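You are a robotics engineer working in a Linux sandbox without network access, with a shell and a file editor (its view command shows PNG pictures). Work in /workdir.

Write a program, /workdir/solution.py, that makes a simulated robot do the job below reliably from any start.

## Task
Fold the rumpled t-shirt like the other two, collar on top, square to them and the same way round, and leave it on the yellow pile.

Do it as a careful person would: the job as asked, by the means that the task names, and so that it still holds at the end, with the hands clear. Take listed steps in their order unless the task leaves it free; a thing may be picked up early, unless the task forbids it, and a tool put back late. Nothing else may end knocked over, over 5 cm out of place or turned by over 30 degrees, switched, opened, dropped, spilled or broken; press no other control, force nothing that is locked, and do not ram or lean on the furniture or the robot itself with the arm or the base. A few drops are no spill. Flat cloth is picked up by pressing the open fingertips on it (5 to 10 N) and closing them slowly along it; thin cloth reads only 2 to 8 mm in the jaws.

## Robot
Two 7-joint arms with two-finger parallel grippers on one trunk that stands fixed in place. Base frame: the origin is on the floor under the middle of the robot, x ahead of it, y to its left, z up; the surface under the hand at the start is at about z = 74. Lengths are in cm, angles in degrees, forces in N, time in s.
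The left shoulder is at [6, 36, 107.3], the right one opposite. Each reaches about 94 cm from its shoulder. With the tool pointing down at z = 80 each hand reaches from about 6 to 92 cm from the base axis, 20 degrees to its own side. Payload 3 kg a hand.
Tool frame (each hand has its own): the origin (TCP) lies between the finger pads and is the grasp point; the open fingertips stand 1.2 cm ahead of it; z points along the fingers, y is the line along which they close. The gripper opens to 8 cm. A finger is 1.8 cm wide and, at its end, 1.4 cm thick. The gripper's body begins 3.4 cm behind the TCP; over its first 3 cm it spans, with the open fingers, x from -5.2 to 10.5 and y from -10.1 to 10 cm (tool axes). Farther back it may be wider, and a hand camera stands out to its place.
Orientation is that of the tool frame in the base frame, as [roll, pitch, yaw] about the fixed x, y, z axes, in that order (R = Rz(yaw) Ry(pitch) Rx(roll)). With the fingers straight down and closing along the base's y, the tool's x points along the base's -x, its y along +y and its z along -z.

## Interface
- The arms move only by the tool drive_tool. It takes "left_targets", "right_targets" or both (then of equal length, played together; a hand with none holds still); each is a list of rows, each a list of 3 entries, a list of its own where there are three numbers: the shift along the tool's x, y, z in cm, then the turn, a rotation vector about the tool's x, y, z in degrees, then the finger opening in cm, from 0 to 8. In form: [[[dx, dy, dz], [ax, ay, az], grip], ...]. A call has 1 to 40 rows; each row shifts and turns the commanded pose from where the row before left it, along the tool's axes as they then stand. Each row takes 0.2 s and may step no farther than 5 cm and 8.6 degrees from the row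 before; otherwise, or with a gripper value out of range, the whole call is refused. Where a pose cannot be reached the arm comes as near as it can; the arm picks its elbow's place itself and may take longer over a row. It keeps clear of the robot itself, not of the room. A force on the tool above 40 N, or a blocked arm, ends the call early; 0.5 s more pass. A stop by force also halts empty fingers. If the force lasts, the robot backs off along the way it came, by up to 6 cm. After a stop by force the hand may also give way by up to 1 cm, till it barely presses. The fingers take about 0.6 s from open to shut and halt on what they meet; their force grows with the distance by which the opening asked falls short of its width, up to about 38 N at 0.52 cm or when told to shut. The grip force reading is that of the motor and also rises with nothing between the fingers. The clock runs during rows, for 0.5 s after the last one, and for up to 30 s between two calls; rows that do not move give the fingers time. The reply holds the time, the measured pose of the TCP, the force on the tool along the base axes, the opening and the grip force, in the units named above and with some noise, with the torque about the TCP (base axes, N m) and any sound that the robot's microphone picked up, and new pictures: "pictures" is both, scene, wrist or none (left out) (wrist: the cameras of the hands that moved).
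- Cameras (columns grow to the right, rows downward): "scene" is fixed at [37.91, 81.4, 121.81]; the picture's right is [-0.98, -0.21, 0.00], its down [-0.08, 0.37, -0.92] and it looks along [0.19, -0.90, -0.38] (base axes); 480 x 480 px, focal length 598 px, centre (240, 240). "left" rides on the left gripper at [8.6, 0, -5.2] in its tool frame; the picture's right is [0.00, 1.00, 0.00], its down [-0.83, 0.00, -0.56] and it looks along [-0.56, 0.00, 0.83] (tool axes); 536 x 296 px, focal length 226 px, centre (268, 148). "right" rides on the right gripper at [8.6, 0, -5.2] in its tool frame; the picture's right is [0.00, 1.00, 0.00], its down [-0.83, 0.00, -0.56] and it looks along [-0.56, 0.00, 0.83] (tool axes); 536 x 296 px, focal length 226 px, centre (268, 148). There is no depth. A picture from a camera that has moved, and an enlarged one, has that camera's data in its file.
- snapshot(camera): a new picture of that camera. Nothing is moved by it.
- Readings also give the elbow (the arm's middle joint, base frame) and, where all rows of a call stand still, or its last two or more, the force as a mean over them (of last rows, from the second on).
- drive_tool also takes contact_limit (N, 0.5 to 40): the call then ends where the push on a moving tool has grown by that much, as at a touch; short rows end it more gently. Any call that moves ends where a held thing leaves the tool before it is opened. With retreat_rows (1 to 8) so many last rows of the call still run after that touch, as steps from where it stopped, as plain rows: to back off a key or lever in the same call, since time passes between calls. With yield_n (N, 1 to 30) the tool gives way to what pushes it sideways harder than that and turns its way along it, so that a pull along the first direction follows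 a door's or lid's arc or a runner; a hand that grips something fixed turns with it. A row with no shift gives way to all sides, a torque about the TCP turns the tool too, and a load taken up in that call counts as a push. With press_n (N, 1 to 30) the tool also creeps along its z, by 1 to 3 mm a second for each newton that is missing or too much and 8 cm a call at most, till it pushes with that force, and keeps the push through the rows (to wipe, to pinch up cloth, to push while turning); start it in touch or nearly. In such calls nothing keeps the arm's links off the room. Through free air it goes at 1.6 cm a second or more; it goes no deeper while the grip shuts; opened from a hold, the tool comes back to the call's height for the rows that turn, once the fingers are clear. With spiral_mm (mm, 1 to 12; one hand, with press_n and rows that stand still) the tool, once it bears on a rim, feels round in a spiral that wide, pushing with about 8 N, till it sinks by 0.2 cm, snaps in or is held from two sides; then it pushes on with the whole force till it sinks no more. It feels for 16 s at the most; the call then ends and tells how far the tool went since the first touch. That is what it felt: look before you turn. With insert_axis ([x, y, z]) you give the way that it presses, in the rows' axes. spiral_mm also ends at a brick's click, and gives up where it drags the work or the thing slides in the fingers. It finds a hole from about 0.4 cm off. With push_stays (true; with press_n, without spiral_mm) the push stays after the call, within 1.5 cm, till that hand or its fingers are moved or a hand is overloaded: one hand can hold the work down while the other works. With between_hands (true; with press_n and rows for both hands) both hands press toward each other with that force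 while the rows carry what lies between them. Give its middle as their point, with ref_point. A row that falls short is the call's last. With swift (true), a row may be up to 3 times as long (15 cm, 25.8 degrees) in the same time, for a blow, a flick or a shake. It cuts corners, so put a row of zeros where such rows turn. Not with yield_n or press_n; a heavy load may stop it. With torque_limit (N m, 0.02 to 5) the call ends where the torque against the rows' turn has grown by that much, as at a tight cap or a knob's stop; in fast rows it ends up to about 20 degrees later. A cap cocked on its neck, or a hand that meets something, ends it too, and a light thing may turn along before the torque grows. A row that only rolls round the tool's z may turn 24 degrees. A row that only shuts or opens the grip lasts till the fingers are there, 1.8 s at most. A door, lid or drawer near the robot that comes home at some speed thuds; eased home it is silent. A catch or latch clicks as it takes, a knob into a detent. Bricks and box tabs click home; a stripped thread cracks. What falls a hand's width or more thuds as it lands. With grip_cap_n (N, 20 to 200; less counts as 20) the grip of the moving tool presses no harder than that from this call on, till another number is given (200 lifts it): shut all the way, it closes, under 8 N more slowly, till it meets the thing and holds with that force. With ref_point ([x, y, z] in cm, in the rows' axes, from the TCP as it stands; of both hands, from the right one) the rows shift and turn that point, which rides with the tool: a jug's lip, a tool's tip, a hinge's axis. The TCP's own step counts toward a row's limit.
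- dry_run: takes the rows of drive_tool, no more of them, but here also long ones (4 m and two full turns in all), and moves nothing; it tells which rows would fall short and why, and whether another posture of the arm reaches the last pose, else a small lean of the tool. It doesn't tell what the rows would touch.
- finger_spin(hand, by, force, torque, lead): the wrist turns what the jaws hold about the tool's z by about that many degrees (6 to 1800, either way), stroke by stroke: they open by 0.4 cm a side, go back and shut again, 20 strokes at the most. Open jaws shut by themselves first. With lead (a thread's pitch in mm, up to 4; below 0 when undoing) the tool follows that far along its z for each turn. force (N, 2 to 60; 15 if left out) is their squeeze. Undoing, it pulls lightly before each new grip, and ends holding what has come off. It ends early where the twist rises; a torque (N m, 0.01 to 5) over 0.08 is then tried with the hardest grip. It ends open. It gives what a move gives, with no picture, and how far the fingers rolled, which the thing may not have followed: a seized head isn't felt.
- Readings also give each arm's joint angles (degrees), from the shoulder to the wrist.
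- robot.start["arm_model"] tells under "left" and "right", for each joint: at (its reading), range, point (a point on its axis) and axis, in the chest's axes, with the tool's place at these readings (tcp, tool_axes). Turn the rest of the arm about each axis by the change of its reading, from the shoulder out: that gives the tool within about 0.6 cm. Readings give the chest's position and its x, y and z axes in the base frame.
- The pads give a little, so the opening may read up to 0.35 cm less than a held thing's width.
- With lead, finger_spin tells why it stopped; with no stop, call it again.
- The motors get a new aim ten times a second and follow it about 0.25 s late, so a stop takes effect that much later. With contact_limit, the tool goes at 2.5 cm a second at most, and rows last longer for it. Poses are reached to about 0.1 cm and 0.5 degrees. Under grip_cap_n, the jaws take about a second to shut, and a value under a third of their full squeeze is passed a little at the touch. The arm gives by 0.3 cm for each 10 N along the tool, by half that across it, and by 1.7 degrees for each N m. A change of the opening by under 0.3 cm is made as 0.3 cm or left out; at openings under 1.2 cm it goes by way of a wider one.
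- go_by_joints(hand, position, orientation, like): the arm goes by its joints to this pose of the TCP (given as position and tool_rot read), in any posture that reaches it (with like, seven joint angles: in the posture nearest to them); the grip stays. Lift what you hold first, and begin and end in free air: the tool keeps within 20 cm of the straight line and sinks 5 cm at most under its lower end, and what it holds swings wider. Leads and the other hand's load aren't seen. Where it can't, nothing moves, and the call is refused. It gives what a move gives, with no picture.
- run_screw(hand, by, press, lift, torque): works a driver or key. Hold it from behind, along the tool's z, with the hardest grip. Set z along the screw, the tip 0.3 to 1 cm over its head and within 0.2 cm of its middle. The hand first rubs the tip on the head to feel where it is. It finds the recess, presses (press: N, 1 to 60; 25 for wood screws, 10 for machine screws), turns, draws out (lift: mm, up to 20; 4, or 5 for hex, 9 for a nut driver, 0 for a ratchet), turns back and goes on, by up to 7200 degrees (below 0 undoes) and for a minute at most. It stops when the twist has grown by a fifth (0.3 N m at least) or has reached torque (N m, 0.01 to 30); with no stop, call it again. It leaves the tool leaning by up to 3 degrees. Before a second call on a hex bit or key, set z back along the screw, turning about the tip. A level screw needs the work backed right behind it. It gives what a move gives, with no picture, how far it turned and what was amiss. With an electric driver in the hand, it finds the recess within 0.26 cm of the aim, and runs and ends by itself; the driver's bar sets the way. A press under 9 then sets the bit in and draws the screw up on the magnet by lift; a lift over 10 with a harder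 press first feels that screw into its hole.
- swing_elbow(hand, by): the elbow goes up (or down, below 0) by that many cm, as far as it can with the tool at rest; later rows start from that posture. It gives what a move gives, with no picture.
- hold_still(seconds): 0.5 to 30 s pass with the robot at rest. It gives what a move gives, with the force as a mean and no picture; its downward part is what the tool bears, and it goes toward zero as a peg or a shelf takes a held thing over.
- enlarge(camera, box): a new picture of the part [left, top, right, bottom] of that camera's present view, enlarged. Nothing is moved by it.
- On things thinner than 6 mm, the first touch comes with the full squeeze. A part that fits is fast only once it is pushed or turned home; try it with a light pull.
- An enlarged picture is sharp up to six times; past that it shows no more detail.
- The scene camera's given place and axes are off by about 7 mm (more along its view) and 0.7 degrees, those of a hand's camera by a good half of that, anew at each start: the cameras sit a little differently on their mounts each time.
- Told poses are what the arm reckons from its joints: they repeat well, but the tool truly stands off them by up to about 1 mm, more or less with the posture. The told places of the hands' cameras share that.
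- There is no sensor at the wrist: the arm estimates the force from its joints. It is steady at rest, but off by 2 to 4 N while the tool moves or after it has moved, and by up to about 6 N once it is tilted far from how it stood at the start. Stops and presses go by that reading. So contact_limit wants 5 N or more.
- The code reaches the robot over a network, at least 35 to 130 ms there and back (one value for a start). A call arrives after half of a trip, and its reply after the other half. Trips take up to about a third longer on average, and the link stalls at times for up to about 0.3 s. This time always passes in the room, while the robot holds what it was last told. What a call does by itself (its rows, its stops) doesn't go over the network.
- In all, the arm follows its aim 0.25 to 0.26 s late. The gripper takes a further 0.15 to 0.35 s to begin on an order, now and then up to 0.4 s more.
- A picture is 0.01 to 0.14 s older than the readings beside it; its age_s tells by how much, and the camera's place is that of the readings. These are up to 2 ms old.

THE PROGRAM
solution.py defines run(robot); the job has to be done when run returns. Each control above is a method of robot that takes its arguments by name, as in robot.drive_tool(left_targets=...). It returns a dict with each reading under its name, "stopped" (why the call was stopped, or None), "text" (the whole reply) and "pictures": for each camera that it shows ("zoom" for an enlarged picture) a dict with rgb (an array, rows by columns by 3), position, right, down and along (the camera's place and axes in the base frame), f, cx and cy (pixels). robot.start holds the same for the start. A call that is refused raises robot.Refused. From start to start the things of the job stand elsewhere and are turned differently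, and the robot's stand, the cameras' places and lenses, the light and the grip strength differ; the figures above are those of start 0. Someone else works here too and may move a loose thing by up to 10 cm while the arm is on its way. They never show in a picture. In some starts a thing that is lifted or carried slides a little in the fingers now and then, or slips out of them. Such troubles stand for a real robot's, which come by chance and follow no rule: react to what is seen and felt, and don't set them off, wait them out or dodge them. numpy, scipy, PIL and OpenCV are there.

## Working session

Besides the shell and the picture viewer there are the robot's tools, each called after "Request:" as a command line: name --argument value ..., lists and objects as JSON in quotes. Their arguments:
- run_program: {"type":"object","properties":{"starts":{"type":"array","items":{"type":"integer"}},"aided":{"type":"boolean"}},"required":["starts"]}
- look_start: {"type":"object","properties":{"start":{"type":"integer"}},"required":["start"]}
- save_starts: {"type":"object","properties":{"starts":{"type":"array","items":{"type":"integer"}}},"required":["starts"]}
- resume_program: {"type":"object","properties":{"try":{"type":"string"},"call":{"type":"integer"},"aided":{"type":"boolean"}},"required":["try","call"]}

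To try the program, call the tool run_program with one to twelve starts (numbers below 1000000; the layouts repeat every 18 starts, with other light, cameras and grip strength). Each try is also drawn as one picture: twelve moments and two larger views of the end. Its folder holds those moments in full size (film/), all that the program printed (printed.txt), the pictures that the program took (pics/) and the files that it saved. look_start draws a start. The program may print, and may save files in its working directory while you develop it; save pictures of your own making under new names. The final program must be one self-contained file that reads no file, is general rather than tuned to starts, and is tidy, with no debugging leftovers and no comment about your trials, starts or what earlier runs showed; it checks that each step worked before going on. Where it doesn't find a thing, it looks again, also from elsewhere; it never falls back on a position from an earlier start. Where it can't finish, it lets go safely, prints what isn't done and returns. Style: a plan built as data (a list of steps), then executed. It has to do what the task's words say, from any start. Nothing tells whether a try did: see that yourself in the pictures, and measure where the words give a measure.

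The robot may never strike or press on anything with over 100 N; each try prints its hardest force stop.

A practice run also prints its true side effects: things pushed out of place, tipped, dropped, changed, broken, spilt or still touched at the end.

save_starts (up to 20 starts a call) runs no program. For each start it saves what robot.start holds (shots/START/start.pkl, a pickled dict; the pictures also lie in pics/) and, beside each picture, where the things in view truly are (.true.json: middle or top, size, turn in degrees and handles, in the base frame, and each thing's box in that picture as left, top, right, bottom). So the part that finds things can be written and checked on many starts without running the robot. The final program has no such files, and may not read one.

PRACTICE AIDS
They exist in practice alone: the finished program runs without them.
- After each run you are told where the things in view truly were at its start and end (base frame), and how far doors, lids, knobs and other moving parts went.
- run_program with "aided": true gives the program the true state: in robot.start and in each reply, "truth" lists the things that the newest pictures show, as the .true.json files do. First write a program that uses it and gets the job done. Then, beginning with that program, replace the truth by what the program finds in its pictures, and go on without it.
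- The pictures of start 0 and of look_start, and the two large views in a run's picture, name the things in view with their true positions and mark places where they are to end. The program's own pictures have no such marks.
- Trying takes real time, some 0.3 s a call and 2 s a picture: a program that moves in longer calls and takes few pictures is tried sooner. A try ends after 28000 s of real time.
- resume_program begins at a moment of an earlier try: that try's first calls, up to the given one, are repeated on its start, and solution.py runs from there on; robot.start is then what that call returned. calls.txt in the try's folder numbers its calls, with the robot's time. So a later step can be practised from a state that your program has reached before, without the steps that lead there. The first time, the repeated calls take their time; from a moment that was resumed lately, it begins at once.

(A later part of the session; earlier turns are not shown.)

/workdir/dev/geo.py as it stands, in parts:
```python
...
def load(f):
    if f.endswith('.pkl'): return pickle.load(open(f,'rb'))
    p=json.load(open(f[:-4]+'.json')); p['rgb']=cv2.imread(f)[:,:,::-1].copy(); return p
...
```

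```bash
cd /workdir && cat src/b_wshape.py src/b_xholds.py; cat dev/hooks.py dev/build.sh dev/e14.py dev/st.sh dev/ends.py dev/shapes.py dev/load.py
```

```text
# ---------------------------------------------------------------- the shape of a t-shirt

# Half of the flat outline: (distance from the hem, distance from the middle line).
HEM, ARMPIT, CUFF_LOW, CUFF_HIGH, SHOULDER, NECK, NAPE = HALF = np.array(
    [[0, 16.1], [28.2, 15.0], [23.6, 20.0], [31.2, 25.4], [38.8, 14.6], [42.3, 5.3], [41.2, 0]])
MIDDLE = vec(22, 0)
MIRROR = vec(1, -1)
PATTERN = np.vstack([HALF, HALF[-2::-1] * MIRROR])
PATTERN_GRID = Grid((-20, -45), (65, 45), 0.25)
PATTERN_DEPTH = PATTERN_GRID.depth(PATTERN_GRID.fill(PATTERN))


def densely(polygon, step=1.0):
    """Points along a closed polygon."""
    ends = np.roll(polygon, -1, 0)
    return np.vstack([np.linspace(a, b, int(np.ceil(norm(b - a) / step)), endpoint=False) for a, b in zip(polygon, ends)])


class Shape:
    """The pattern as it lies on the table: placed in a frame, the part to the right of a crease folded over."""

    def __init__(self, values):
        self.frame = Frame(values[:2], values[2])
        angle, offset = values[3:] if len(values) > 3 else (0, -80)
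        self.crease = Frame(MIDDLE + heading(angle + 90) * offset, angle)

    def world(self, points):
        local = self.crease.local(points)
        return self.frame.world(self.crease.world(np.stack([local[..., 0], np.abs(local[..., 1])], -1)))

    def way(self, direction, flap):
        """Where a direction in one part of the pattern points on the table."""
        return (direction @ self.crease.axes.T * MIRROR ** flap) @ self.crease.axes @ self.frame.axes

    def flap(self, point):
        """0 for a point of the pattern that lies in the larger part, 1 for one that is folded over."""
        return int(self.crease.local(point)[1] < 0)

    def layers(self, points):
        """How deep points of the table lie within each of the two parts."""
        local = self.crease.local(self.frame.local(points))
        return np.array([np.minimum(PATTERN_GRID.sample(PATTERN_DEPTH, self.crease.world(local * flip)), local[..., 1])
                         for flip in (1, MIRROR)])


def flat_guesses(grid, mask):
    """The places where the flat pattern overlaps best with a mask."""
    cells = Grid(grid.xy[mask].mean(0) - 48, grid.xy[mask].mean(0) + 48, 1.5)
    seen = np.float32(grid.sample(np.pad(mask[1:-1, 1:-1], 1).astype(float), cells.xy)) - 0.3
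    patch = Grid((-36, -36), (36.1, 36.1), cells.cell)
    found = []
    for angle in range(0, 360, 6):
        turned = Frame((0, 0), angle)
        shape = np.float32(patch.fill(turned.world(PATTERN - MIDDLE)))
        _, score, _, (column, row) = cv2.minMaxLoc(cv2.matchTemplate(seen, shape, cv2.TM_CCORR))
        found.append((score / shape.sum(), vec(cells.xy[row, column] + 36 - turned.world(MIDDLE), angle)))
    return best_apart(found, 2, 3)


def folded_guesses(grid, mask, edge):
    """The creases along a straight side of a mask whose folded shapes overlap best with it."""
    cells = Grid((-60, 0), (60, 55), 1.5)
    inner = PATTERN_GRID.xy[::4, ::4][PATTERN_DEPTH[::4, ::4] > 0]
    middle = edge.local(grid.xy[mask])[:, 0].mean()
    seen = grid.sample(np.pad(mask[1:-1, 1:-1], 1).astype(float), edge.world(cells.xy + vec(middle, 0) + 0.75)) > 0.5
    found = []
    for angle in range(0, 360, 4):
        turned = Frame(MIDDLE, angle).local(inner)
        for offset in np.arange(*np.percentile(turned[:, 1], [4, 52]), 1.5):
            shape = np.zeros(cells.shape, bool)
            shape[tuple(cells.index(np.c_[turned[:, 0], np.abs(turned[:, 1] - offset)]).astype(int).T)] = True
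            shift = int(round(np.nonzero(shape)[0].mean() - np.nonzero(seen)[0].mean()))
            shape = np.roll(shape, -shift, 0)
            crease = Frame(MIDDLE + heading(angle + 90) * offset, angle)
            origin = edge.world(crease.local((0, 0)) + vec(middle - shift * cells.cell, 0))
            found.append(((shape & seen).sum() / (shape | seen).sum(), vec(origin, edge.angle - angle, angle, offset)))
    return best_apart(found, 3, 4)


def best_apart(found, index, count):
    """The best of some scored guesses whose angles differ."""
    chosen = []
    for _, guess in sorted(found, key=lambda f: -f[0]):
        if len(chosen) < count and all(abs(wrap(guess[index] - other[index])) > 15 for other in chosen):
            chosen.append(guess)
    return chosen


def straight_sides(outline):
    """Frames along the longest straight sides of an outline, with the inside to their left."""
    hull = cv2.approxPolyDP(cv2.convexHull(np.float32(outline)), 1.2, True)[:, 0]
    sides = []
    for a, b in sorted(zip(hull, np.roll(hull, -1, 0)), key=lambda side: -norm(side[1] - side[0]))[:3]:
        if norm(b - a) > 24:
            inward = Frame(a, bearing(b - a)).local(outline)[:, 1].mean() > 0
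            sides.append(Frame(a, bearing(b - a)) if inward else Frame(b, bearing(a - b)))
    return sides


def fit_shape(sight, guesses):
    """The shape that fits best, starting from some guesses; its match is the share of the outline that it explains."""
    grid, outline, rim = sight.grid, sight.outline[::4], densely(PATTERN)

    def misfit(values):
        shape = Shape(values)
        return np.r_[shape.layers(outline).max(0), np.minimum(grid.sample(sight.room, shape.world(rim)), 0)]

    fits = [optimize.least_squares(misfit, guess, loss="cauchy", f_scale=0.6, max_nfev=25, x_scale=[1, 1, 2, 2, 1][:len(guess)])
            for guess in guesses]
    best = min(fits, key=lambda fit: fit.cost)
    shape = Shape(best.x)
    shape.match = float(np.mean(np.abs(best.fun[:len(outline)]) < 1.0))
    return shape


def find_shape(sight):
    """How the shirt lies: flat, or else folded over once."""
    flat = fit_shape(sight, flat_guesses(sight.grid, sight.mask))
    guesses = [guess for side in straight_sides(sight.outline) for guess in folded_guesses(sight.grid, sight.mask, side)]
    if flat.match > 0.72 or not guesses:
        return flat
    return max(flat, fit_shape(sight, guesses), key=lambda shape: shape.match)


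def find_hem(sight):
    """The flat shape that ends at the hem, if the outline has a square end as wide as a shirt's body; else None."""
    points, found = sight.grid.xy[::2, ::2][sight.mask[::2, ::2]], []
    for angle in range(0, 360, 2):
        turned = Frame((0, 0), angle)
        u, v = turned.local(points).T
        end = np.percentile(u, 0.5)
        beside = v[u < end + 17]
        right, left = np.percentile(beside, [0.5, 99.5])
        if 25 < left - right < 35 and u.max() - end > 27:
            fill = len(beside) * (2 * sight.grid.cell) ** 2 / (17 * (left - right))
            found.append((fill, *turned.world((end, (left + right) / 2)), angle))
    log("hem fill", max(found, default=[0])[0])  #D
    return Shape(max(found)[1:]) if found and max(found)[0] > 0.9 else None


def is_face_up(sight, shape):
    """Whether the print shows on the body of the shirt."""
    u, v = np.moveaxis(shape.frame.local(sight.grid.xy), -1, 0)
    score = yellowness(sight.rgb)[(np.abs(u - 16) < 9) & (np.abs(v) < 10) & (sight.depths > 2)]
    log("print", (score < np.median(score) * 0.6).sum() * sight.grid.cell ** 2)  #D
    return bool((score < np.median(score) * 0.6).sum() * sight.grid.cell ** 2 > 1.0)


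def edge_agrees(sight, shape, points, tolerance=1.3):
    """The share of these points of the pattern's edge that lie on the outline, of those in view."""
    places = shape.world(points)
    places = places[sight.in_view(places)]
    return float(np.mean(np.abs(sight.depth(places)) < tolerance)) if len(places) else 1.0


def is_flat(sight, shape):
    """Whether the body lies spread out, with something of both sleeves beside it."""
    rim = densely(PATTERN)
    hem, flanks = rim[rim[:, 0] < 0.1], rim[(rim[:, 0] > 0.1) & (rim[:, 0] < 21)]
    top = rim[(rim[:, 0] > 38) & (np.abs(rim[:, 1]) < 12)]
    u, v = shape.frame.local(sight.points).T
    sleeves = [np.sum((u > 18) & (v * side > 16.5)) * sight.grid.cell ** 2 for side in (1, -1)]
    agreement = [edge_agrees(sight, shape, part, slack) for part, slack in ((hem, 1.5), (flanks, 1.3), (top, 2.0))]
    log("flat?", np.array(agreement) * 100, np.array(sleeves))  #D
    return min(agreement) > 0.8 and min(sleeves) > 8

# ---------------------------------------------------------------- where to hold the shirt

# Pairs of points of the pattern from which it hangs flat: (direction that then points up, first holds, second holds).
ALONG_TOP = np.array([[30.8, 22.3], [32.3, 20.4], [33.8, 18.5], [35.0, 16.9], [36.2, 15.2], [37.2, 13.4], [37.9, 11.8],
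                      [38.5, 10.2], [39.1, 8.6], [39.7, 7.0]])
ON_SLEEVE = np.array([[30.8, 22.3], [33.8, 18.5], [26.2, 19.8]])
HEM_HOLD = vec(1.2, 14.1)
CORNER_HOLD = vec(2.0, 14.7)
BY_SIDE = [(vec(0, side), ON_SLEEVE * (1, side), [CORNER_HOLD * (1, side)]) for side in (1, -1)]
BY_SHOULDERS = [(vec(1, 0), ALONG_TOP, ALONG_TOP * MIRROR)]
JAWS = 3.6   # opening of the fingers for a pinch


class Holds:
    """Two points of the pattern, one for each hand, and where they lie on the table."""

    def __init__(self, shape, up, left, right):
        self.up = up
        self.sideways = across(up) * np.sign((left - right) @ across(up))
        self.points = {"left": left, "right": right}
        self.places = {h: shape.world(p) for h, p in self.points.items()}
        self.yaws = {h: bearing(shape.way(-self.sideways * SIDE[h], shape.flap(p))) for h, p in self.points.items()}
        self.ways = {h: shape.way(-up, shape.flap(p)) for h, p in self.points.items()}
        self.turn = wrap(bearing(self.places["left"] - self.places["right"]) - 90)

    def within_reach(self):
        return (abs(self.turn) < 115 and norm(self.places["left"] - self.places["right"]) > 19
                and all(pinching(h, self.places[h], self.yaws[h])[1] < 0.3 for h in HANDS))


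def lies_free(sight, shape, point, up):
    """Whether the fingers find one flat piece of the shirt, and no other, at a point near the pattern's edge."""
    fingers = shape.world(point + np.outer(np.linspace(-0.6, 0.6, 5) * JAWS, up))
    rim = densely(PATTERN)
    return (abs(shape.crease.local(point)[1]) > 3.5 and sight.in_view(fingers).all()
            and shape.layers(fingers)[1 - shape.flap(point)].max() < -0.3 and sight.depth(fingers[2])[0] > 0.3
            and edge_agrees(sight, shape, rim[np.linalg.norm(rim - point, axis=1) < 3.5], 1.6) > 0.6)


def free_holds(sight, shape, pairs):
    """The holds of these pairs that can be taken, the best first."""
    found = []
    for up, *lists in pairs:
        firsts, seconds = ([(rank, p) for rank, p in enumerate(points) if lies_free(sight, shape, p, up)] for points in lists)
        for (rank, first), (other_rank, second) in itertools.product(firsts, seconds):
            for holds in (Holds(shape, up, first, second), Holds(shape, up, second, first)):
                if holds.within_reach():
                    found.append((rank + other_rank + abs(holds.turn) / 20, holds))
    return [holds for _, holds in sorted(found, key=lambda f: f[0])]


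def hem_holds(sight, shape):
    """The holds at the corners of the hem that can be taken, as its outline shows them."""
    u, v = shape.frame.local(sight.points).T
    points = []
    for side in (1, -1):
        beside = side * (np.max(side * v[u < 5]) - 2.0)
        points.append(vec(u[np.abs(v - beside) < 0.5].min() + HEM_HOLD[0], beside))
    if not sight.in_view(shape.world(np.array(points) - vec(1.4, 0))).all():
        return []
    found = [Holds(shape, vec(-1, 0), *pair) for pair in (points, points[::-1])]
    return sorted((holds for holds in found if holds.within_reach()), key=lambda holds: abs(holds.turn))


def choose_holds(sight, hem, face_up):
    """The holds for laying the shirt out next, and whether it is to be laid crosswise, as it must to turn it round."""

    def ends_face_down(holds):
        """It does if the left hand holds the wearer's right side."""
        return face_up in (None, holds.sideways[1] > 0)

    by_hem = hem_holds(sight, hem) if hem else []
    for holds in filter(ends_face_down, by_hem):
        return holds, False
    shape = find_shape(sight)
    log("fit", shape.match, "crease", wrap(shape.crease.angle), shape.crease.local((22, 0))[1], "angle", wrap(shape.frame.angle))  #D
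    by_shoulders, by_side = (free_holds(sight, shape, pairs) if shape.match > 0.55 else [] for pairs in (BY_SHOULDERS, BY_SIDE))
    for holds in [*filter(ends_face_down, by_shoulders), *by_side]:
        return holds, False
    for holds in by_shoulders + by_hem:
        return holds, True
    raise Undone("the shirt offers no good hold")

import time, pickle, traceback
np.set_printoptions(precision=1, suppress=True)
PAR = {}
_LOG = open("log.txt", "w"); _T0 = time.time(); _N = [0]
def log(*a):
    print(*[("%.2f" % x if isinstance(x, float) else x) for x in a], file=_LOG, flush=True)
def note(job, tag):
    L = job.arms.state
    log("  ", tag, "#%d" % _N[0], "t", L["clock"], *[f"{h[0]} {L[h+'_position']} Fz{L[h+'_force'][2]} w{L[h+'_grip_width']} g{L[h+'_finger_force']}" for h in HANDS])
_call = Arms.call
def _logged(self, control, **k):
    r = _call(self, control, **k); _N[0] += 1
    ex = [l for l in r["text"].split("\n") if ("reach" in l or "stopped" in l or "left the" in l or "sound" in l) and "as much as was asked" not in l]
    if ex: log("   !!", "#%d" % _N[0], ex)
    tr = None
    for t in r.get("truth") or []:
        if "own_corners" in t and r["pictures"]:
            tr = t; log("   TRUE #%d" % _N[0], t["own_corners"], "neck", t["neck"], "open", t["lies_open"], "top", t["top_z"])
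    for c, p in r["pictures"].items():
        pickle.dump({**p, "truth": r.get("truth"), "state": {k: v for k, v in self.state.items() if k.startswith(("left", "right", "clock"))}}, open("p%03d_%s.pkl" % (_N[0], c), "wb"))
    return r
Arms.call = _logged
def extra_look(job):
    for c in ("left", "right", "scene"): job.arms.call("snapshot", camera=c)
def save(job, name="job"):
    pickle.dump({k: (("F", v.origin, v.angle) if isinstance(v, Frame) else v) for k, v in job.__dict__.items() if k not in ("arms", "sight")}, open(name + ".pkl", "wb"))
def restore(job, path):
    job.sight = None
    job.__dict__.update({k: (Frame(*v[1:]) if isinstance(v, tuple) and isinstance(v[0], str) else v) for k, v in pickle.load(open(path, "rb")).items()})
    return job
def true_shirt(job):
    for t in job.arms.state.get("truth") or []:
        if "own_corners" in t: return np.array(t["own_corners"])
#!/bin/bash
cd /workdir; cat src/*.py dev/hooks.py "$@" > solution.py; python3 -m py_compile solution.py && date
def run(robot):
    global SETBACKS
    SETBACKS = 5
    rng = np.random.default_rng(int(abs(robot.start["left_position"][0]) * 100 + abs(robot.start["right_position"][1]) * 1000))
    PAR.update(bite=float(rng.choice([1.8, 2.4, 3.0])), until=200)
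    log("PAR", PAR)
    try:
        carry_out(Job(robot))
    except Exception:
        log(traceback.format_exc())
#!/bin/bash
# story of each start in a batch
for d in $(ls -d /workdir/runs/$1_start* | sort -V); do echo "== ${d##*/}"; grep -E "${2:-^(PAR|SETBACK|lay |flat\?|Traceback|first fold|measure|length|taut|SHOW.*end|.*Error)|!!}" $d/log.txt | grep -v "arm can: row 1'" | sed -E 's/array//g; s/np.float64//g; s/([0-9]\.[0-9])[0-9]+/\1/g; s/; the commanded pose is now the measured one//' | sed -E "s/\{'left'.*turn/ turn/; s/stopped in row/row/; s/ hand out of reach, approached as far as the arm can/ OOR/" | cut -c1-${W:-150}; done
# ends.py RUN : strip, half-folded packet and end state of each start, with true measures
exec(open('/workdir/dev/load.py').read()); ims=[]
for d in sorted(glob.glob(f'/workdir/runs/{sys.argv[1]}_*'),key=lambda d:int(d.split('start')[1])):
    r=os.path.basename(d); L=open(d+'/log.txt').read().split('\n'); row={}; step=''
    if sys.argv[2:] and r.split('start')[1] not in sys.argv[2:]: continue
    for l in L:
        if l.startswith('STEP'): step=l[5:15]
        m=re.match(r'SHOW #(\d+)',l)
        if m: row[step]=int(m[1])
    if 'check how ' not in row: continue
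    for k,z in (('fold it in',74.8),('lay it on ',75.5),('check how ',79.5)):
        p=P(r,row[k]); t=tshirt(p); c=np.array(t['corners'])[:,:2].mean(0)
        if k=='fold it in': c=vec(t['neck'][0]+12,t['neck'][1])
        ims.append(label(topdown(p,centre=c,r=16,cell=.1,z=z,marks=k=='check how '),'s%s #%d top %.1f'%(r.split('start')[1],row[k],t['top_z'])))
    pl=[q for q in p['truth'] if q['name']=='yellow pile' and 'centre' in q][0]; F=Frame(pl['centre'][:2],pl['yaw']+90)
    q=F.local(np.array(t['corners'])[:,:2]); q=q[np.lexsort((q[:,1]>0,q[:,0]>0))]
    print(r[4:],L[0][4:40],'corners',q.round(1).tolist(),'neck',F.local(t['neck'][:2]),'hem',F.local(np.array(t['own_corners'])[:2,:2]).round(1).tolist(),'top',t['top_z'])
tile(ims,6)
exec(open('/workdir/dev/load.py').read())
# every overview of a run, top-down, one row per start
run=sys.argv[1]; cell=float(sys.argv[2]) if len(sys.argv)>2 else .3; cols=int(sys.argv[3]) if len(sys.argv)>3 else 10
want=sys.argv[4:]
ims=[]
for d in sorted(glob.glob(f'/workdir/runs/{run}_*'),key=lambda d:int(d.split('start')[1])):
    r=os.path.basename(d)
    if want and r.split('start')[1] not in want: continue
    for l in open(d+'/log.txt'):
        m=re.match(r'(SHAPE|SHOW) #(\d+) ?(\S*)',l)
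        if m and m[3]!='pick':
            p=P(r,int(m[2]))
            if tshirt(p): ims.append(label(topdown(p,cell=cell,r=29),'s%s #%s'%(r.split('start')[1],m[2])))
tile(ims,cols)
import sys,glob,json,re,os,pickle
sys.path.insert(0,'/workdir/dev')
import geo
from PIL import Image
for _f in sorted(glob.glob('/workdir/src/*.py')): exec(compile(open(_f).read(),_f,'exec'))
np.set_printoptions(precision=1,suppress=True,linewidth=200)
def pics(run): return sorted(f for f in glob.glob(f'/workdir/runs/{run}/pics/*.png') if '/000_' not in f)
def V(f): return View(geo.load(f))
def up(im): return np.ascontiguousarray(np.clip(im,0,255).astype(np.uint8)[::-1,::-1])
def tile(ims,cols,out='/workdir/view/m.png'):
    h=max(i.shape[0] for i in ims); w=max(i.shape[1] for i in ims); rows=(len(ims)+cols-1)//cols
    W=np.zeros((rows*(h+2),cols*(w+2),3),np.uint8)
    for k,i in enumerate(ims): W[k//cols*(h+2):k//cols*(h+2)+i.shape[0],k%cols*(w+2):k%cols*(w+2)+i.shape[1]]=i
    Image.fromarray(W).save(out)
def label(im,t):
    cv2.putText(im,str(t),(3,14),cv2.FONT_HERSHEY_SIMPLEX,.45,(255,0,0),1,cv2.LINE_AA); return im
def P(run,n=None):
    fs=sorted(glob.glob(f'/workdir/runs/{run}/p[0-9]*.pkl'))
    if n is None: return fs
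    return pickle.load(open(fs[n] if n<0 else glob.glob(f'/workdir/runs/{run}/p{n:03d}_*.pkl')[0],'rb'))
def tshirt(p):
    for t in p.get('truth') or []:
        if 'own_corners' in t: return t
def topdown(p,centre=None,r=32,cell=.17,z=74.4,marks=True):
    t=tshirt(p)
    if centre is None: centre=vec(t['centre'][:2])
    g=Grid(centre-r,centre+r,cell); rgb,seen=View(p).rectify(g,z); im=np.clip(rgb,0,255).astype(np.uint8)
    if t and marks:
        for q,c in zip(t['own_corners']+[t['neck']],[(255,0,0),(255,0,0),(0,0,255),(0,0,255),(0,160,0)]):
            i=g.index(vec(q[:2])); cv2.circle(im,(int(i[1]),int(i[0])),3,c,-1)
    return up(im)
def mkjob(run,n=None):
    j=Job.__new__(Job); f=sorted(glob.glob(f'/workdir/runs/{run}/job*.pkl')); f=f[0] if n is None else [g for g in f if g.endswith('%03d.pkl'%n)][0]
    j.__dict__.update({k: (Frame(*v[1:]) if isinstance(v, tuple) and isinstance(v[0], str) else v) for k, v in pickle.load(open(f,'rb')).items()})
    if isinstance(j.pile,tuple): j.pile,j.pile_size=Frame(j.pile[0],wrap(2*bearing(j.pile[2]))/2),j.pile[1][::-1]
    return j
def canvas(p,c,r=32,cell=.17,z=74.4):
    G=Grid(c-r,c+r,cell); return G,np.clip(View(p).rectify(G,z)[0],0,255).astype(np.uint8)
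def dots(im,G,pts,col=(0,0,255),r=0):
    for q in G.index(np.array(pts).reshape(-1,2)): cv2.circle(im,(int(round(q[1])),int(round(q[0]))),r,col,-1)
# layout: near, right, left, pile x, y, collar direction
LAY={0:(30,-86,44.6,51.5,-29.6,-31),1:(30.2,-76.6,54.2,55,-22.1,29),2:(34.8,-90,40.2,64,-38.4,33),3:(35.6,-120,9.8,56.5,-65.6,24),4:(39.6,-88,45,60.7,-36.2,28),5:(26.4,-90.6,39.4,51.3,-34,5),
6:(30,-77,53.8,57.4,-18.3,-16),7:(35.2,-71,59,61.3,-20,24),8:(40.4,-81,49,63.2,-21.7,10),9:(40.4,-86,43.8,65.7,-31.3,5),10:(29.6,-93,35.2,57.6,-43.6,4),11:(45.2,-81,49.4,66.8,-29,22),
14:(24.8,-77,54.6,48,-18.6,21),15:(45.6,-91,39.4,65.5,-33.6,-8),16:(30,-91,39.8,48.5,-40.6,23),17:(45,-88,42,67.1,-31.2,4)}

_N=[0]; PAR={}; QUIET=[0]
def log(*a):
    if not QUIET[0]: print(*[("%.2f" % x if isinstance(x, float) else x) for x in a])
```

```bash
cd /workdir && python3 dev/ends.py 028 && ls runs | tail -15 && cat runs/028_start6/printed.txt | tail -30
```

```text
start4 {'bite': 3.0, 'until': 200} corners [[-13.4, -9.1], [-13.1, 10.1], [7.2, -10.5], [8.5, 9.3]] neck [ 8.7 -0.7] hem [[4.4, 9.1], [4.1, -5.3]] top 81.5
start6 {'bite': 2.4, 'until': 200} corners [[-13.2, -8.7], [-13.2, 9.7], [8.7, -8.0], [8.1, 10.6]] neck [9.7 1. ] hem [[3.0, 6.3], [2.1, -5.3]] top 81.9
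start9 {'bite': 2.4, 'until': 200} corners [[-12.7, -8.5], [-13.0, 11.1], [7.3, -9.7], [9.3, 10.4]] neck [10.5  2.9] hem [[3.3, 10.8], [2.1, -5.6]] top 81.7
start10 {'bite': 2.4, 'until': 200} corners [[-12.3, -8.5], [-13.3, 10.9], [7.7, -6.6], [7.1, 12.5]] neck [9.5 4. ] hem [[4.7, 11.3], [1.9, -6.1]] top 81.7
start15 {'bite': 1.8, 'until': 200} corners [[-12.8, -9.9], [-13.2, 9.4], [7.3, -10.2], [8.9, 9.7]] neck [9.1 1.3] hem [[0.3, 7.0], [-1.0, -3.2]] top 81.7
027_start6
027_start8
027_start9
028_start0
028_start1
028_start10
028_start14
028_start15
028_start16
028_start2
028_start4
028_start5
028_start6
028_start8
028_start9
```

View /workdir/view/m.png

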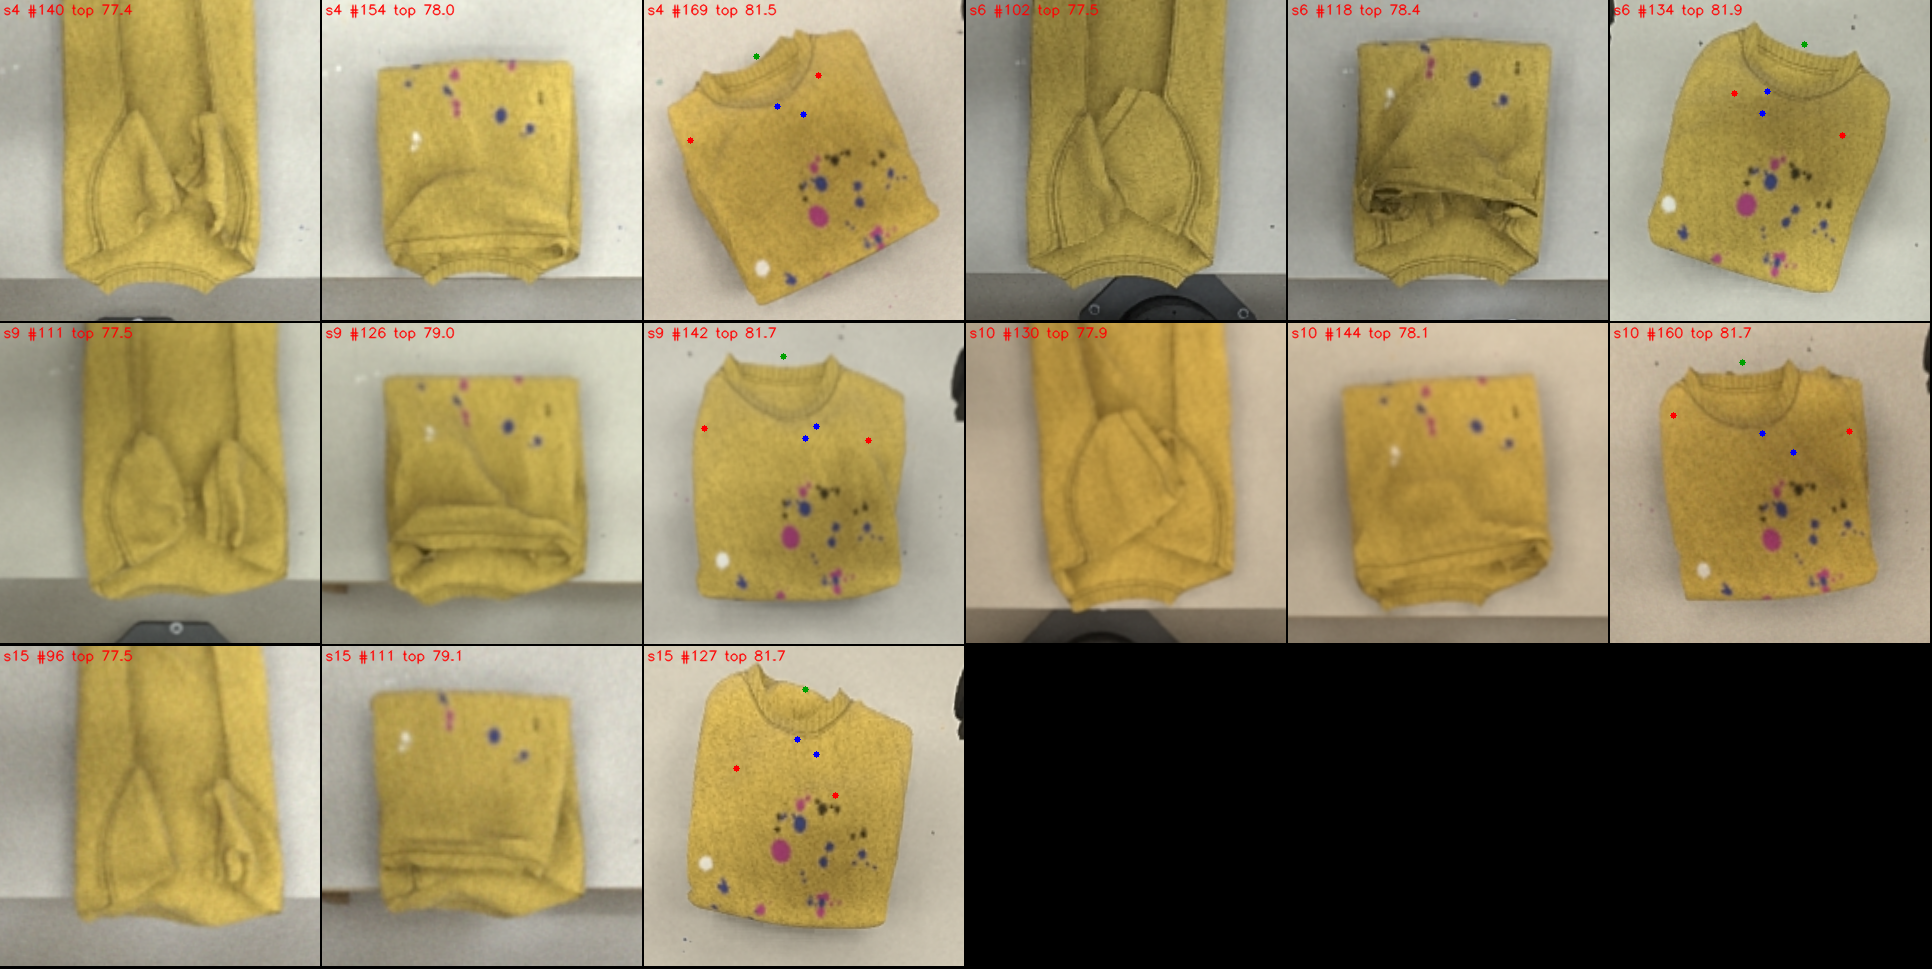

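```bash
cd /workdir && cat dev/fits.py dev/mock.py | head -120; ls shots | head -30; python3 - <<'E'
import json,glob
for s in (3,12,13):
    f=glob.glob(f'/workdir/shots/{s}/pics/*scene.true.json')+glob.glob(f'/workdir/shots/{s}/*scene.true.json')
    for t in json.load(open(f[0])): print(s,{k:v for k,v in t.items() if k not in('box',)})
E
```

```text
# fits.py RUN [tags] : hold choice on every overview of the lay_flat step
exec(open('/workdir/dev/load.py').read()); QUIET[0]=1
import time
def states(run):
    for d in sorted(glob.glob(f'/workdir/runs/{run}_*'),key=lambda d:int(d.split('start')[1])):
        r=os.path.basename(d); L=open(d+'/log.txt').read().split('\n')
        for i,l in enumerate(L):
            m=re.match(r'SHOW #(\d+) \d',l)
            if m and any(x.startswith('shape') for x in L[i+1:i+4]): yield r,int(m[1])
if __name__=='__main__':
  ims=[]; only=[a for a in sys.argv[2:]]
  for r,n in states(sys.argv[1]):
    tag='%s#%d'%(r.split('start')[1],n)
    if only and tag not in only: continue
    j=mkjob(r,n); p=P(r,n); s=j.shirt_in(View(p)); hem=find_hem(s); fu=hem and is_face_up(s,hem)
    G,im=canvas(p,s.points.mean(0),30,.2 if only else .25); txt=''
    if fu is False and j.lies_ready(s,hem): txt='READY'; dots(im,G,j.shirt.world(densely(PATTERN,.5)),(0,0,255))
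    else:
      try:
        hs,turn=choose_holds(s,hem,fu); txt='%s %s'%(hs.up,'T'*turn)
        for h,c in zip(HANDS,((255,0,0),(0,150,0))): dots(im,G,hs.places[h],c,3)
      except Undone: txt='none'
    ims.append(label(up(im),'%s %s %s'%(tag,txt,fu)))
  tile(ims,5 if only else 8)
# offline smoke test: ideal kinematics, painted scene.  usage: mock.py LAYOUT [parity]
exec(open('/workdir/dev/load.py').read())
def note(*a): pass
def save(*a): pass
PAR.update(until=999,bite=2.4)
L=LAY[int(sys.argv[1])]; parity=len(sys.argv)<3; QUIET[0]=int(os.environ.get('Q',0))
SC={}
def disc(c,r): return np.array([c+r*heading(a)*(1+.15*np.sin(a/20)) for a in range(0,360,15)])
def rect(f,u0,u1,w): return f.world([[u0,w],[u1,w],[u1,-w],[u0,-w]])
PILE=Frame(L[3:5],L[5]); SC['polys']=[disc(vec(L[0]+22,L[4]+38),11)]; SC['spots']=[]; SC['top']=[]
class Robot:
    class Refused(Exception): pass
    def __init__(s):
        s.p={'left':vec(59,31,107),'right':vec(61,-21,110)}; s.r={h:tool() for h in HANDS}; s.w={h:8. for h in HANDS}; s.t=0; s.start=s.reply(); s.worst=0
    def reply(s,stopped=None,pics={}):
        d={'clock':s.t,'stopped':stopped,'text':'','pictures':pics}
        for h in HANDS: d.update({h+'_position':list(s.p[h]),h+'_tool_rot':list(s.r[h].as_euler('xyz',degrees=True)),h+'_grip_width':max(s.w[h],.3),h+'_finger_force':30,h+'_force':[0,0,0],h+'_joint angles':[0]*7})
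        return d
    def drive_tool(s,left_targets=None,right_targets=None,swift=False,contact_limit=None,**k):
        T={h:t for h,t in zip(HANDS,(left_targets,right_targets)) if t}; s.t+=.5; over={}
        for i in range(len(next(iter(T.values())))):
            s.t+=.2
            for h in T:
                sh,tu,g=T[h][i]; m=3 if swift else 1
                assert norm(sh)<=5*m and norm(tu)<=8.6*m and 0<=g<=8,(sh,tu,g)
                s.p[h]=s.p[h]+s.r[h].apply(sh); s.r[h]=s.r[h]*Rotation.from_rotvec(tu,degrees=True); s.w[h]=g
                st=stretch(h,s.p[h],s.r[h]); yw=abs(yaw_of(h,s.p[h],s.r[h])-easy_yaw(h,s.p[h]))
                if st>72 or yw>160: over[h]=max(over.get(h,(0,)),(round(st,1),round(yw),tuple(s.p[h].round())))
                top=s.p[h]-s.r[h].apply([0,0,29])
                if top[2]>134 and top[0]>L[0]+38: over['shelf']=top
                if contact_limit and s.p[h][2]<TABLE+1.7: s.p[h][2]=TABLE+1.7; return s.reply('touch')
            if norm(s.p['left']-s.p['right'])<12: over['near']=norm(s.p['left']-s.p['right'])
        if over: print('   OVER',[f.name for f in traceback.extract_stack()[3:-1]],over)
        return s.reply()
    def hold_still(s,seconds): s.t+=seconds; return s.reply()
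    def snapshot(s,camera):
        if camera=='scene': return s.reply()
        r=s.r[camera]; pic=dict(position=s.p[camera]+r.apply([8.6,0,-5.2]),right=r.apply([0,1,0]),down=r.apply([-.83,0,-.56]),along=r.apply([-.56,0,.83]),f=226,cx=268,cy=148,rgb=np.zeros((296,536,3)))
        v=View(pic); rays=v.rays(np.stack(np.meshgrid(np.arange(536),np.arange(296)),-1).astype(float)); G=Grid((-20,-150),(140,120),.15)
        def at(z): return v.origin[:2]+rays[...,:2]*((z-v.origin[2])/np.minimum(rays[...,2:],-1e-3))
        q=at(TABLE); im=np.where(((q[...,0]>L[0])&(q[...,1]>L[1])&(q[...,1]<L[2]))[...,None],200.,90.)*np.ones(3)
        for z,polys,col in ((.5,SC['polys'],(220,180,60)),(.5,SC['spots'],(230,230,230)),(2,[rect(PILE,-10.9,10.9,9.1)],(220,180,60)),(4,[rect(PILE,-10.9,10.9,9.1)]+SC['top'],(220,180,60))):
            if polys: a=G.sample(np.any([G.fill(p) for p in polys],0).astype(np.float32),at(TABLE+z))[...,None]; im=im*(1-a)+a*np.array(col)
        pic['rgb']=im.astype(np.uint8); return s.reply(pics={camera:pic})
import traceback
def wrapm(name,before=None,after=None):
    f=getattr(Job,name)
    def g(self,*a,**k):
        if before: before(self,*a,**k)
        r=f(self,*a,**k)
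        if after: after(self,*a,**k)
        return r
    setattr(Job,name,g)
    for i,s in enumerate(PLAN): PLAN[i]=tuple(g if x is f else x for x in s)
def hanging_length(*a): return 49.
def put(shape,face):
    SC['shape']=shape; SC['face']=face
    G=Grid((0,-100),(110,90),.2); SC['polys']=[G.outline(shape.layers(G.xy).max(0)>0)]
    SC['spots']=[disc(shape.frame.world(p),1) for p in ((22,2),(18,-3),(25,-4))] if face else []
def low(j,holder): SC['polys']=[disc(vec(max(j.near+13,46),j.spot(17)+4*SIDE[holder]),7)]
def diag(j,*a):
    put(Shape(vec(min(j.near+36,78)-10.7,j.middle[1]-14,45.6,46,4.6)),False); SC['face0']=not parity
def laid(j,holds,turn):
    f=j.laying_frame(holds,turn); up=holds.up; ang=f.angle-bearing(up); face=SC.pop('face0',SC['face'])
    right=(holds.sideways[1]>0)==face     # left hand on the wearer's right
    mirror=np.sign(heading(turn*np.copysign(90,holds.turn)+90)@f.axes[1])
    if up[0]: face=(right==(mirror>0))==(up[0]>0); o=f.world((0,0)) if up[0]>0 else f.world((42.3,0))
    else: ang=f.angle+90*holds.sideways[0]; o=f.world((25.4,0))
    put(Shape(vec(o,ang)),face)
def fold1(j): put(Shape(vec(SC['shape'].frame.origin,SC['shape'].frame.angle,180*(j.first>0),-FOLD)),False)
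def fold2(j): SC['polys']=[rect(SC['shape'].frame,0,42,9.3)]
def half(j): SC['polys']=[rect(SC['shape'].frame,20,43,9.3)]
def onpile(j): SC['polys']=[]; SC['top']=[rect(PILE,-11,11,9.3)]
wrapm('take_lowest_point',low); wrapm('lay_out',None,diag); wrapm('lay',None,laid); wrapm('fold_first_side',None,fold1); wrapm('fold_second_side',None,fold2); wrapm('fold_in_half',None,half); wrapm('lay_on_pile',None,onpile)
SETBACKS=1
R=Robot(); carry_out(Job(R)); print('sim time %.0f'%R.t)
0
1
10
11
12
13
14
15
16
17
2
3
4
5
6
7
8
9Traceback (most recent call last):
  File "<stdin>", line 4, in <module>
AttributeError: 'str' object has no attribute 'items'
```

```bash
cd /workdir && W=130 dev/st.sh 028 '^(SETBACK|lay |length|STEP lay it on|STEP fold one)' | cut -c1-110 | head -150
```

```text
== 028_start0
length 29.5
length 48.0
length 45.2
lay [0. 1.]  turn 36.2 to [22.6 -6. ] 0
lay [-1.  0.]  turn -92.0 to [32.7 12.3] 0
lay [-1.  0.]  turn -0.8 to [32.7 12.3] 0
SETBACK #87 Undone('the shirt offers no good hold')
length 52.0
length 48.0
length 48.5
== 028_start1
length 30.5
length 47.5
length 48.0
SETBACK #44 Undone('the shirt offers no good hold')
length 47.5
length 47.5
length 47.7
lay [1. 0.]  turn -24.8 to [39.  12.1] 0
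lay [-1.  0.]  turn -4.7 to [32.7 12.1] 0
STEP fold one side in #118 202.4
SETBACK #161 Setback('a move did not arrive: row 9 (left hand): the held thing left the tool')
SETBACK #175 Setback('the left hand does not hold the shirt')
== 028_start2
length 37.0
length 50.7
lay [1. 0.]  turn -28.0 to [39.8  0.4] 0
lay [-1.  0.]  turn -2.9 to [36.5  0.4] 0
lay [-1.  0.]  turn -0.8 to [36.5  0.4] 0
STEP fold one side in #77 134.9
SETBACK #95 Undone('the first side is not folded straight')
lay [-1.  0.]  turn 0.5 to [36.5  0.4] 0
lay [-1.  0.]  turn 0.0 to [36.5  0.4] 0
SETBACK #130 Undone('time')
== 028_start4
length 37.7
length 48.7
lay [1. 0.]  turn -36.8 to [44.2  0.3] 0
lay [-1.  0.]  turn -7.7 to [39.9  0.3] 0
lay [-1.  0.]  turn 2.4 to [39.9  0.3] 0
lay [1. 0.]  turn 1.7 to [44.2  0.3] 0
lay [-1.  0.]  turn 1.2 to [39.9  0.3] 0
STEP fold one side in #103 187.4
STEP lay it on the pile #150 267.4
== 028_start5
length 34.7
length 45.5
length 49.2
SETBACK #46 Undone('the shirt offers no good hold')
length 44.7
length 48.2
lay [1. 0.]  turn -23.9 to [39.   4.8] 0
lay [-1.  0.]  turn -0.8 to [48. -8.] 90
lay [1. 0.]  turn 90.4 to [39.   4.8] 0
SETBACK #122 Undone('time')
== 028_start6
length 38.0
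length 48.2
lay [1. 0.]  turn -26.0 to [39.  15.7] 0
lay [-1.  0.]  turn -10.2 to [30.1 15.7] 0
STEP fold one side in #65 109.3
STEP lay it on the pile #112 189.9
== 028_start8
length 37.5
length 48.0
length 47.2
lay [1. 0.]  turn -25.4 to [45.4 11.3] 0
lay [-1.  0.]  turn -4.4 to [36.1 11.3] 0
STEP fold one side in #75 130.3
SETBACK #94 Undone('the first side is not folded straight')
lay [0. 1.]  turn -99.4 to [33. -6.] 0
SETBACK #112 Undone('time')
== 028_start9
length 36.5
length 49.0
lay [1. 0.]  turn -32.2 to [45.   4.1] 0
lay [-1.  0.]  turn -1.7 to [38.7  4.1] 0
lay [-1.  0.]  turn -0.8 to [38.7  4.1] 0
STEP fold one side in #76 143.2
STEP lay it on the pile #121 226.6
== 028_start10
length 36.5
length 50.0
lay [1. 0.]  turn -28.0 to [39.   0.3] 0
lay [-1.  0.]  turn -2.8 to [32.3  0.3] 0
lay [-1.  0.]  turn -0.4 to [32.3  0.3] 0
SETBACK #70 Setback('the left hand does not hold the shirt')
lay [-1.  0.]  turn -0.9 to [32.3  0.3] 0
STEP fold one side in #93 154.6
STEP lay it on the pile #140 242.4
== 028_start14
length 37.0
length 49.5
lay [1. 0.]  turn -34.4 to [39.  15.8] 0
lay [-1.  0.]  turn 4.7 to [25.5 15.8] 0
lay [-1.  0.]  turn 0.4 to [25.5 15.8] 0
lay [ 0. -1.]  turn -80.5 to [22.6 -2.2] 0
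lay [1. 0.]  turn 64.1 to [39.  15.8] 0
lay [-1.  0.]  turn 2.0 to [25.5 15.8] 0
STEP fold one side in #121 228.4
SETBACK #139 Undone('the first side is not folded straight')
== 028_start15
length 35.5
length 48.2
lay [1. 0.]  turn -23.9 to [50.6  3.3] 0
lay [-1.  0.]  turn -6.5 to [41.3  3.3] 0
STEP fold one side in #60 111.5
STEP lay it on the pile #106 193.4
== 028_start16
length 35.2
length 45.5
length 47.2
SETBACK #46 Undone('the shirt offers no good hold')
length 38.5
length 46.7
length 48.0
lay [1. 0.]  turn -21.9 to [39.   0.4] 0
lay [-1.  0.]  turn -3.9 to [32.3  0.4] 0
STEP fold one side in #119 190.5
STEP lay it on the pile #166 278.9
```

```bash
cd /workdir && python3 - <<'E'
import json,glob
for s in (3,12,13):
    f=glob.glob(f'/workdir/shots/{s}/pics/*scene.true.json')+glob.glob(f'/workdir/shots/{s}/*scene.true.json')
    print(s,json.dumps(json.load(open(f[0])))[:1500])
E
python3 dev/fits.py 028
```

```text
3 {"time_s": 0.0, "things": [{"name": "yellow pile", "top": [57.1, -65.8, 78.0], "size": [25.0, 29.0], "yaw": -65.0}, {"name": "yellow t-shirt", "centre": [67.7, -5.4, 76.2], "corners": [[58.0, -10.8, 75.1], [75.6, -15.6, 74.5], [78.2, -1.3, 75.5], [65.3, 3.8, 75.7]], "top_z": 80.5, "own_corners": [[72.1, -2.0, 74.3], [67.4, -6.1, 74.2], [63.2, -0.1, 74.1], [74.5, -15.7, 74.1]], "lies_open": 0.22, "neck": [64.0, -9.8, 74.2], "box": [294, 154, 384, 207]}]}
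12 {"time_s": 0.0, "things": [{"name": "yellow pile", "top": [51.6, -31.2, 78.0], "size": [25.0, 29.0], "yaw": -84.0}, {"name": "yellow t-shirt", "centre": [71.5, 33.3, 76.2], "corners": [[61.4, 28.6, 75.1], [78.7, 22.6, 74.6], [82.2, 36.6, 75.5], [69.7, 42.7, 75.7]], "top_z": 80.5, "own_corners": [[76.1, 36.4, 74.3], [71.1, 32.7, 74.2], [67.3, 39.0, 74.1], [77.5, 22.6, 74.2]], "lies_open": 0.22, "neck": [67.4, 29.2, 74.2], "box": [117, 228, 207, 266]}, {"name": "yellow pile", "centre": [51.1, -31.8, 77.1], "size": [18.9, 22.9, 2.1], "yaw": -83.0, "tilt": 0, "foot_top_z": [76.1, 78.2], "box": [181, 325, 370, 421]}, {"name": "folded yellow t-shirt", "centre": [52.3, -30.8, 75.0], "size": [18.9, 22.9, 2.1], "yaw": -86.0, "tilt": 0, "foot_top_z": [73.8, 76.2], "box": [182, 374, 368, 432]}]}
13 {"time_s": 0.0, "things": [{"name": "yellow pile", "top": [55.9, -35.1, 78.0], "size": [25.0, 29.0], "yaw": -87.0}, {"name": "yellow t-shirt", "centre": [73.8, 32.0, 76.2], "corners": [[63.7, 27.5, 75.1], [80.9, 21.3, 74.5], [84.5, 35.2, 75.5], [72.1, 41.4, 75.7]], "top_z": 80.5, "own_corners": [[78.5, 35.0, 74.3], [73.4, 31.4, 74.2], [69.7, 37.7, 74.1], [79.7, 21.2, 74.2]], "lies_open": 0.22, "neck": [69.7, 27.9, 74.2], "box": [107, 175, 200, 219]}, {"name": "yellow pile", "centre": [55.4, -35.6, 77.1], "size": [18.9, 22.9, 2.1], "yaw": -86.0, "tilt": 0, "foot_top_z": [76.1, 78.2], "box": [201, 308, 385, 430]}, {"name": "folded yellow t-shirt", "centre": [56.7, -34.9, 75.0], "size": [18.9, 22.9, 2.1], "yaw": -88.0, "tilt": 0, "foot_top_z": [73.8, 76.2], "box": [201, 368, 382, 437]}]}
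```

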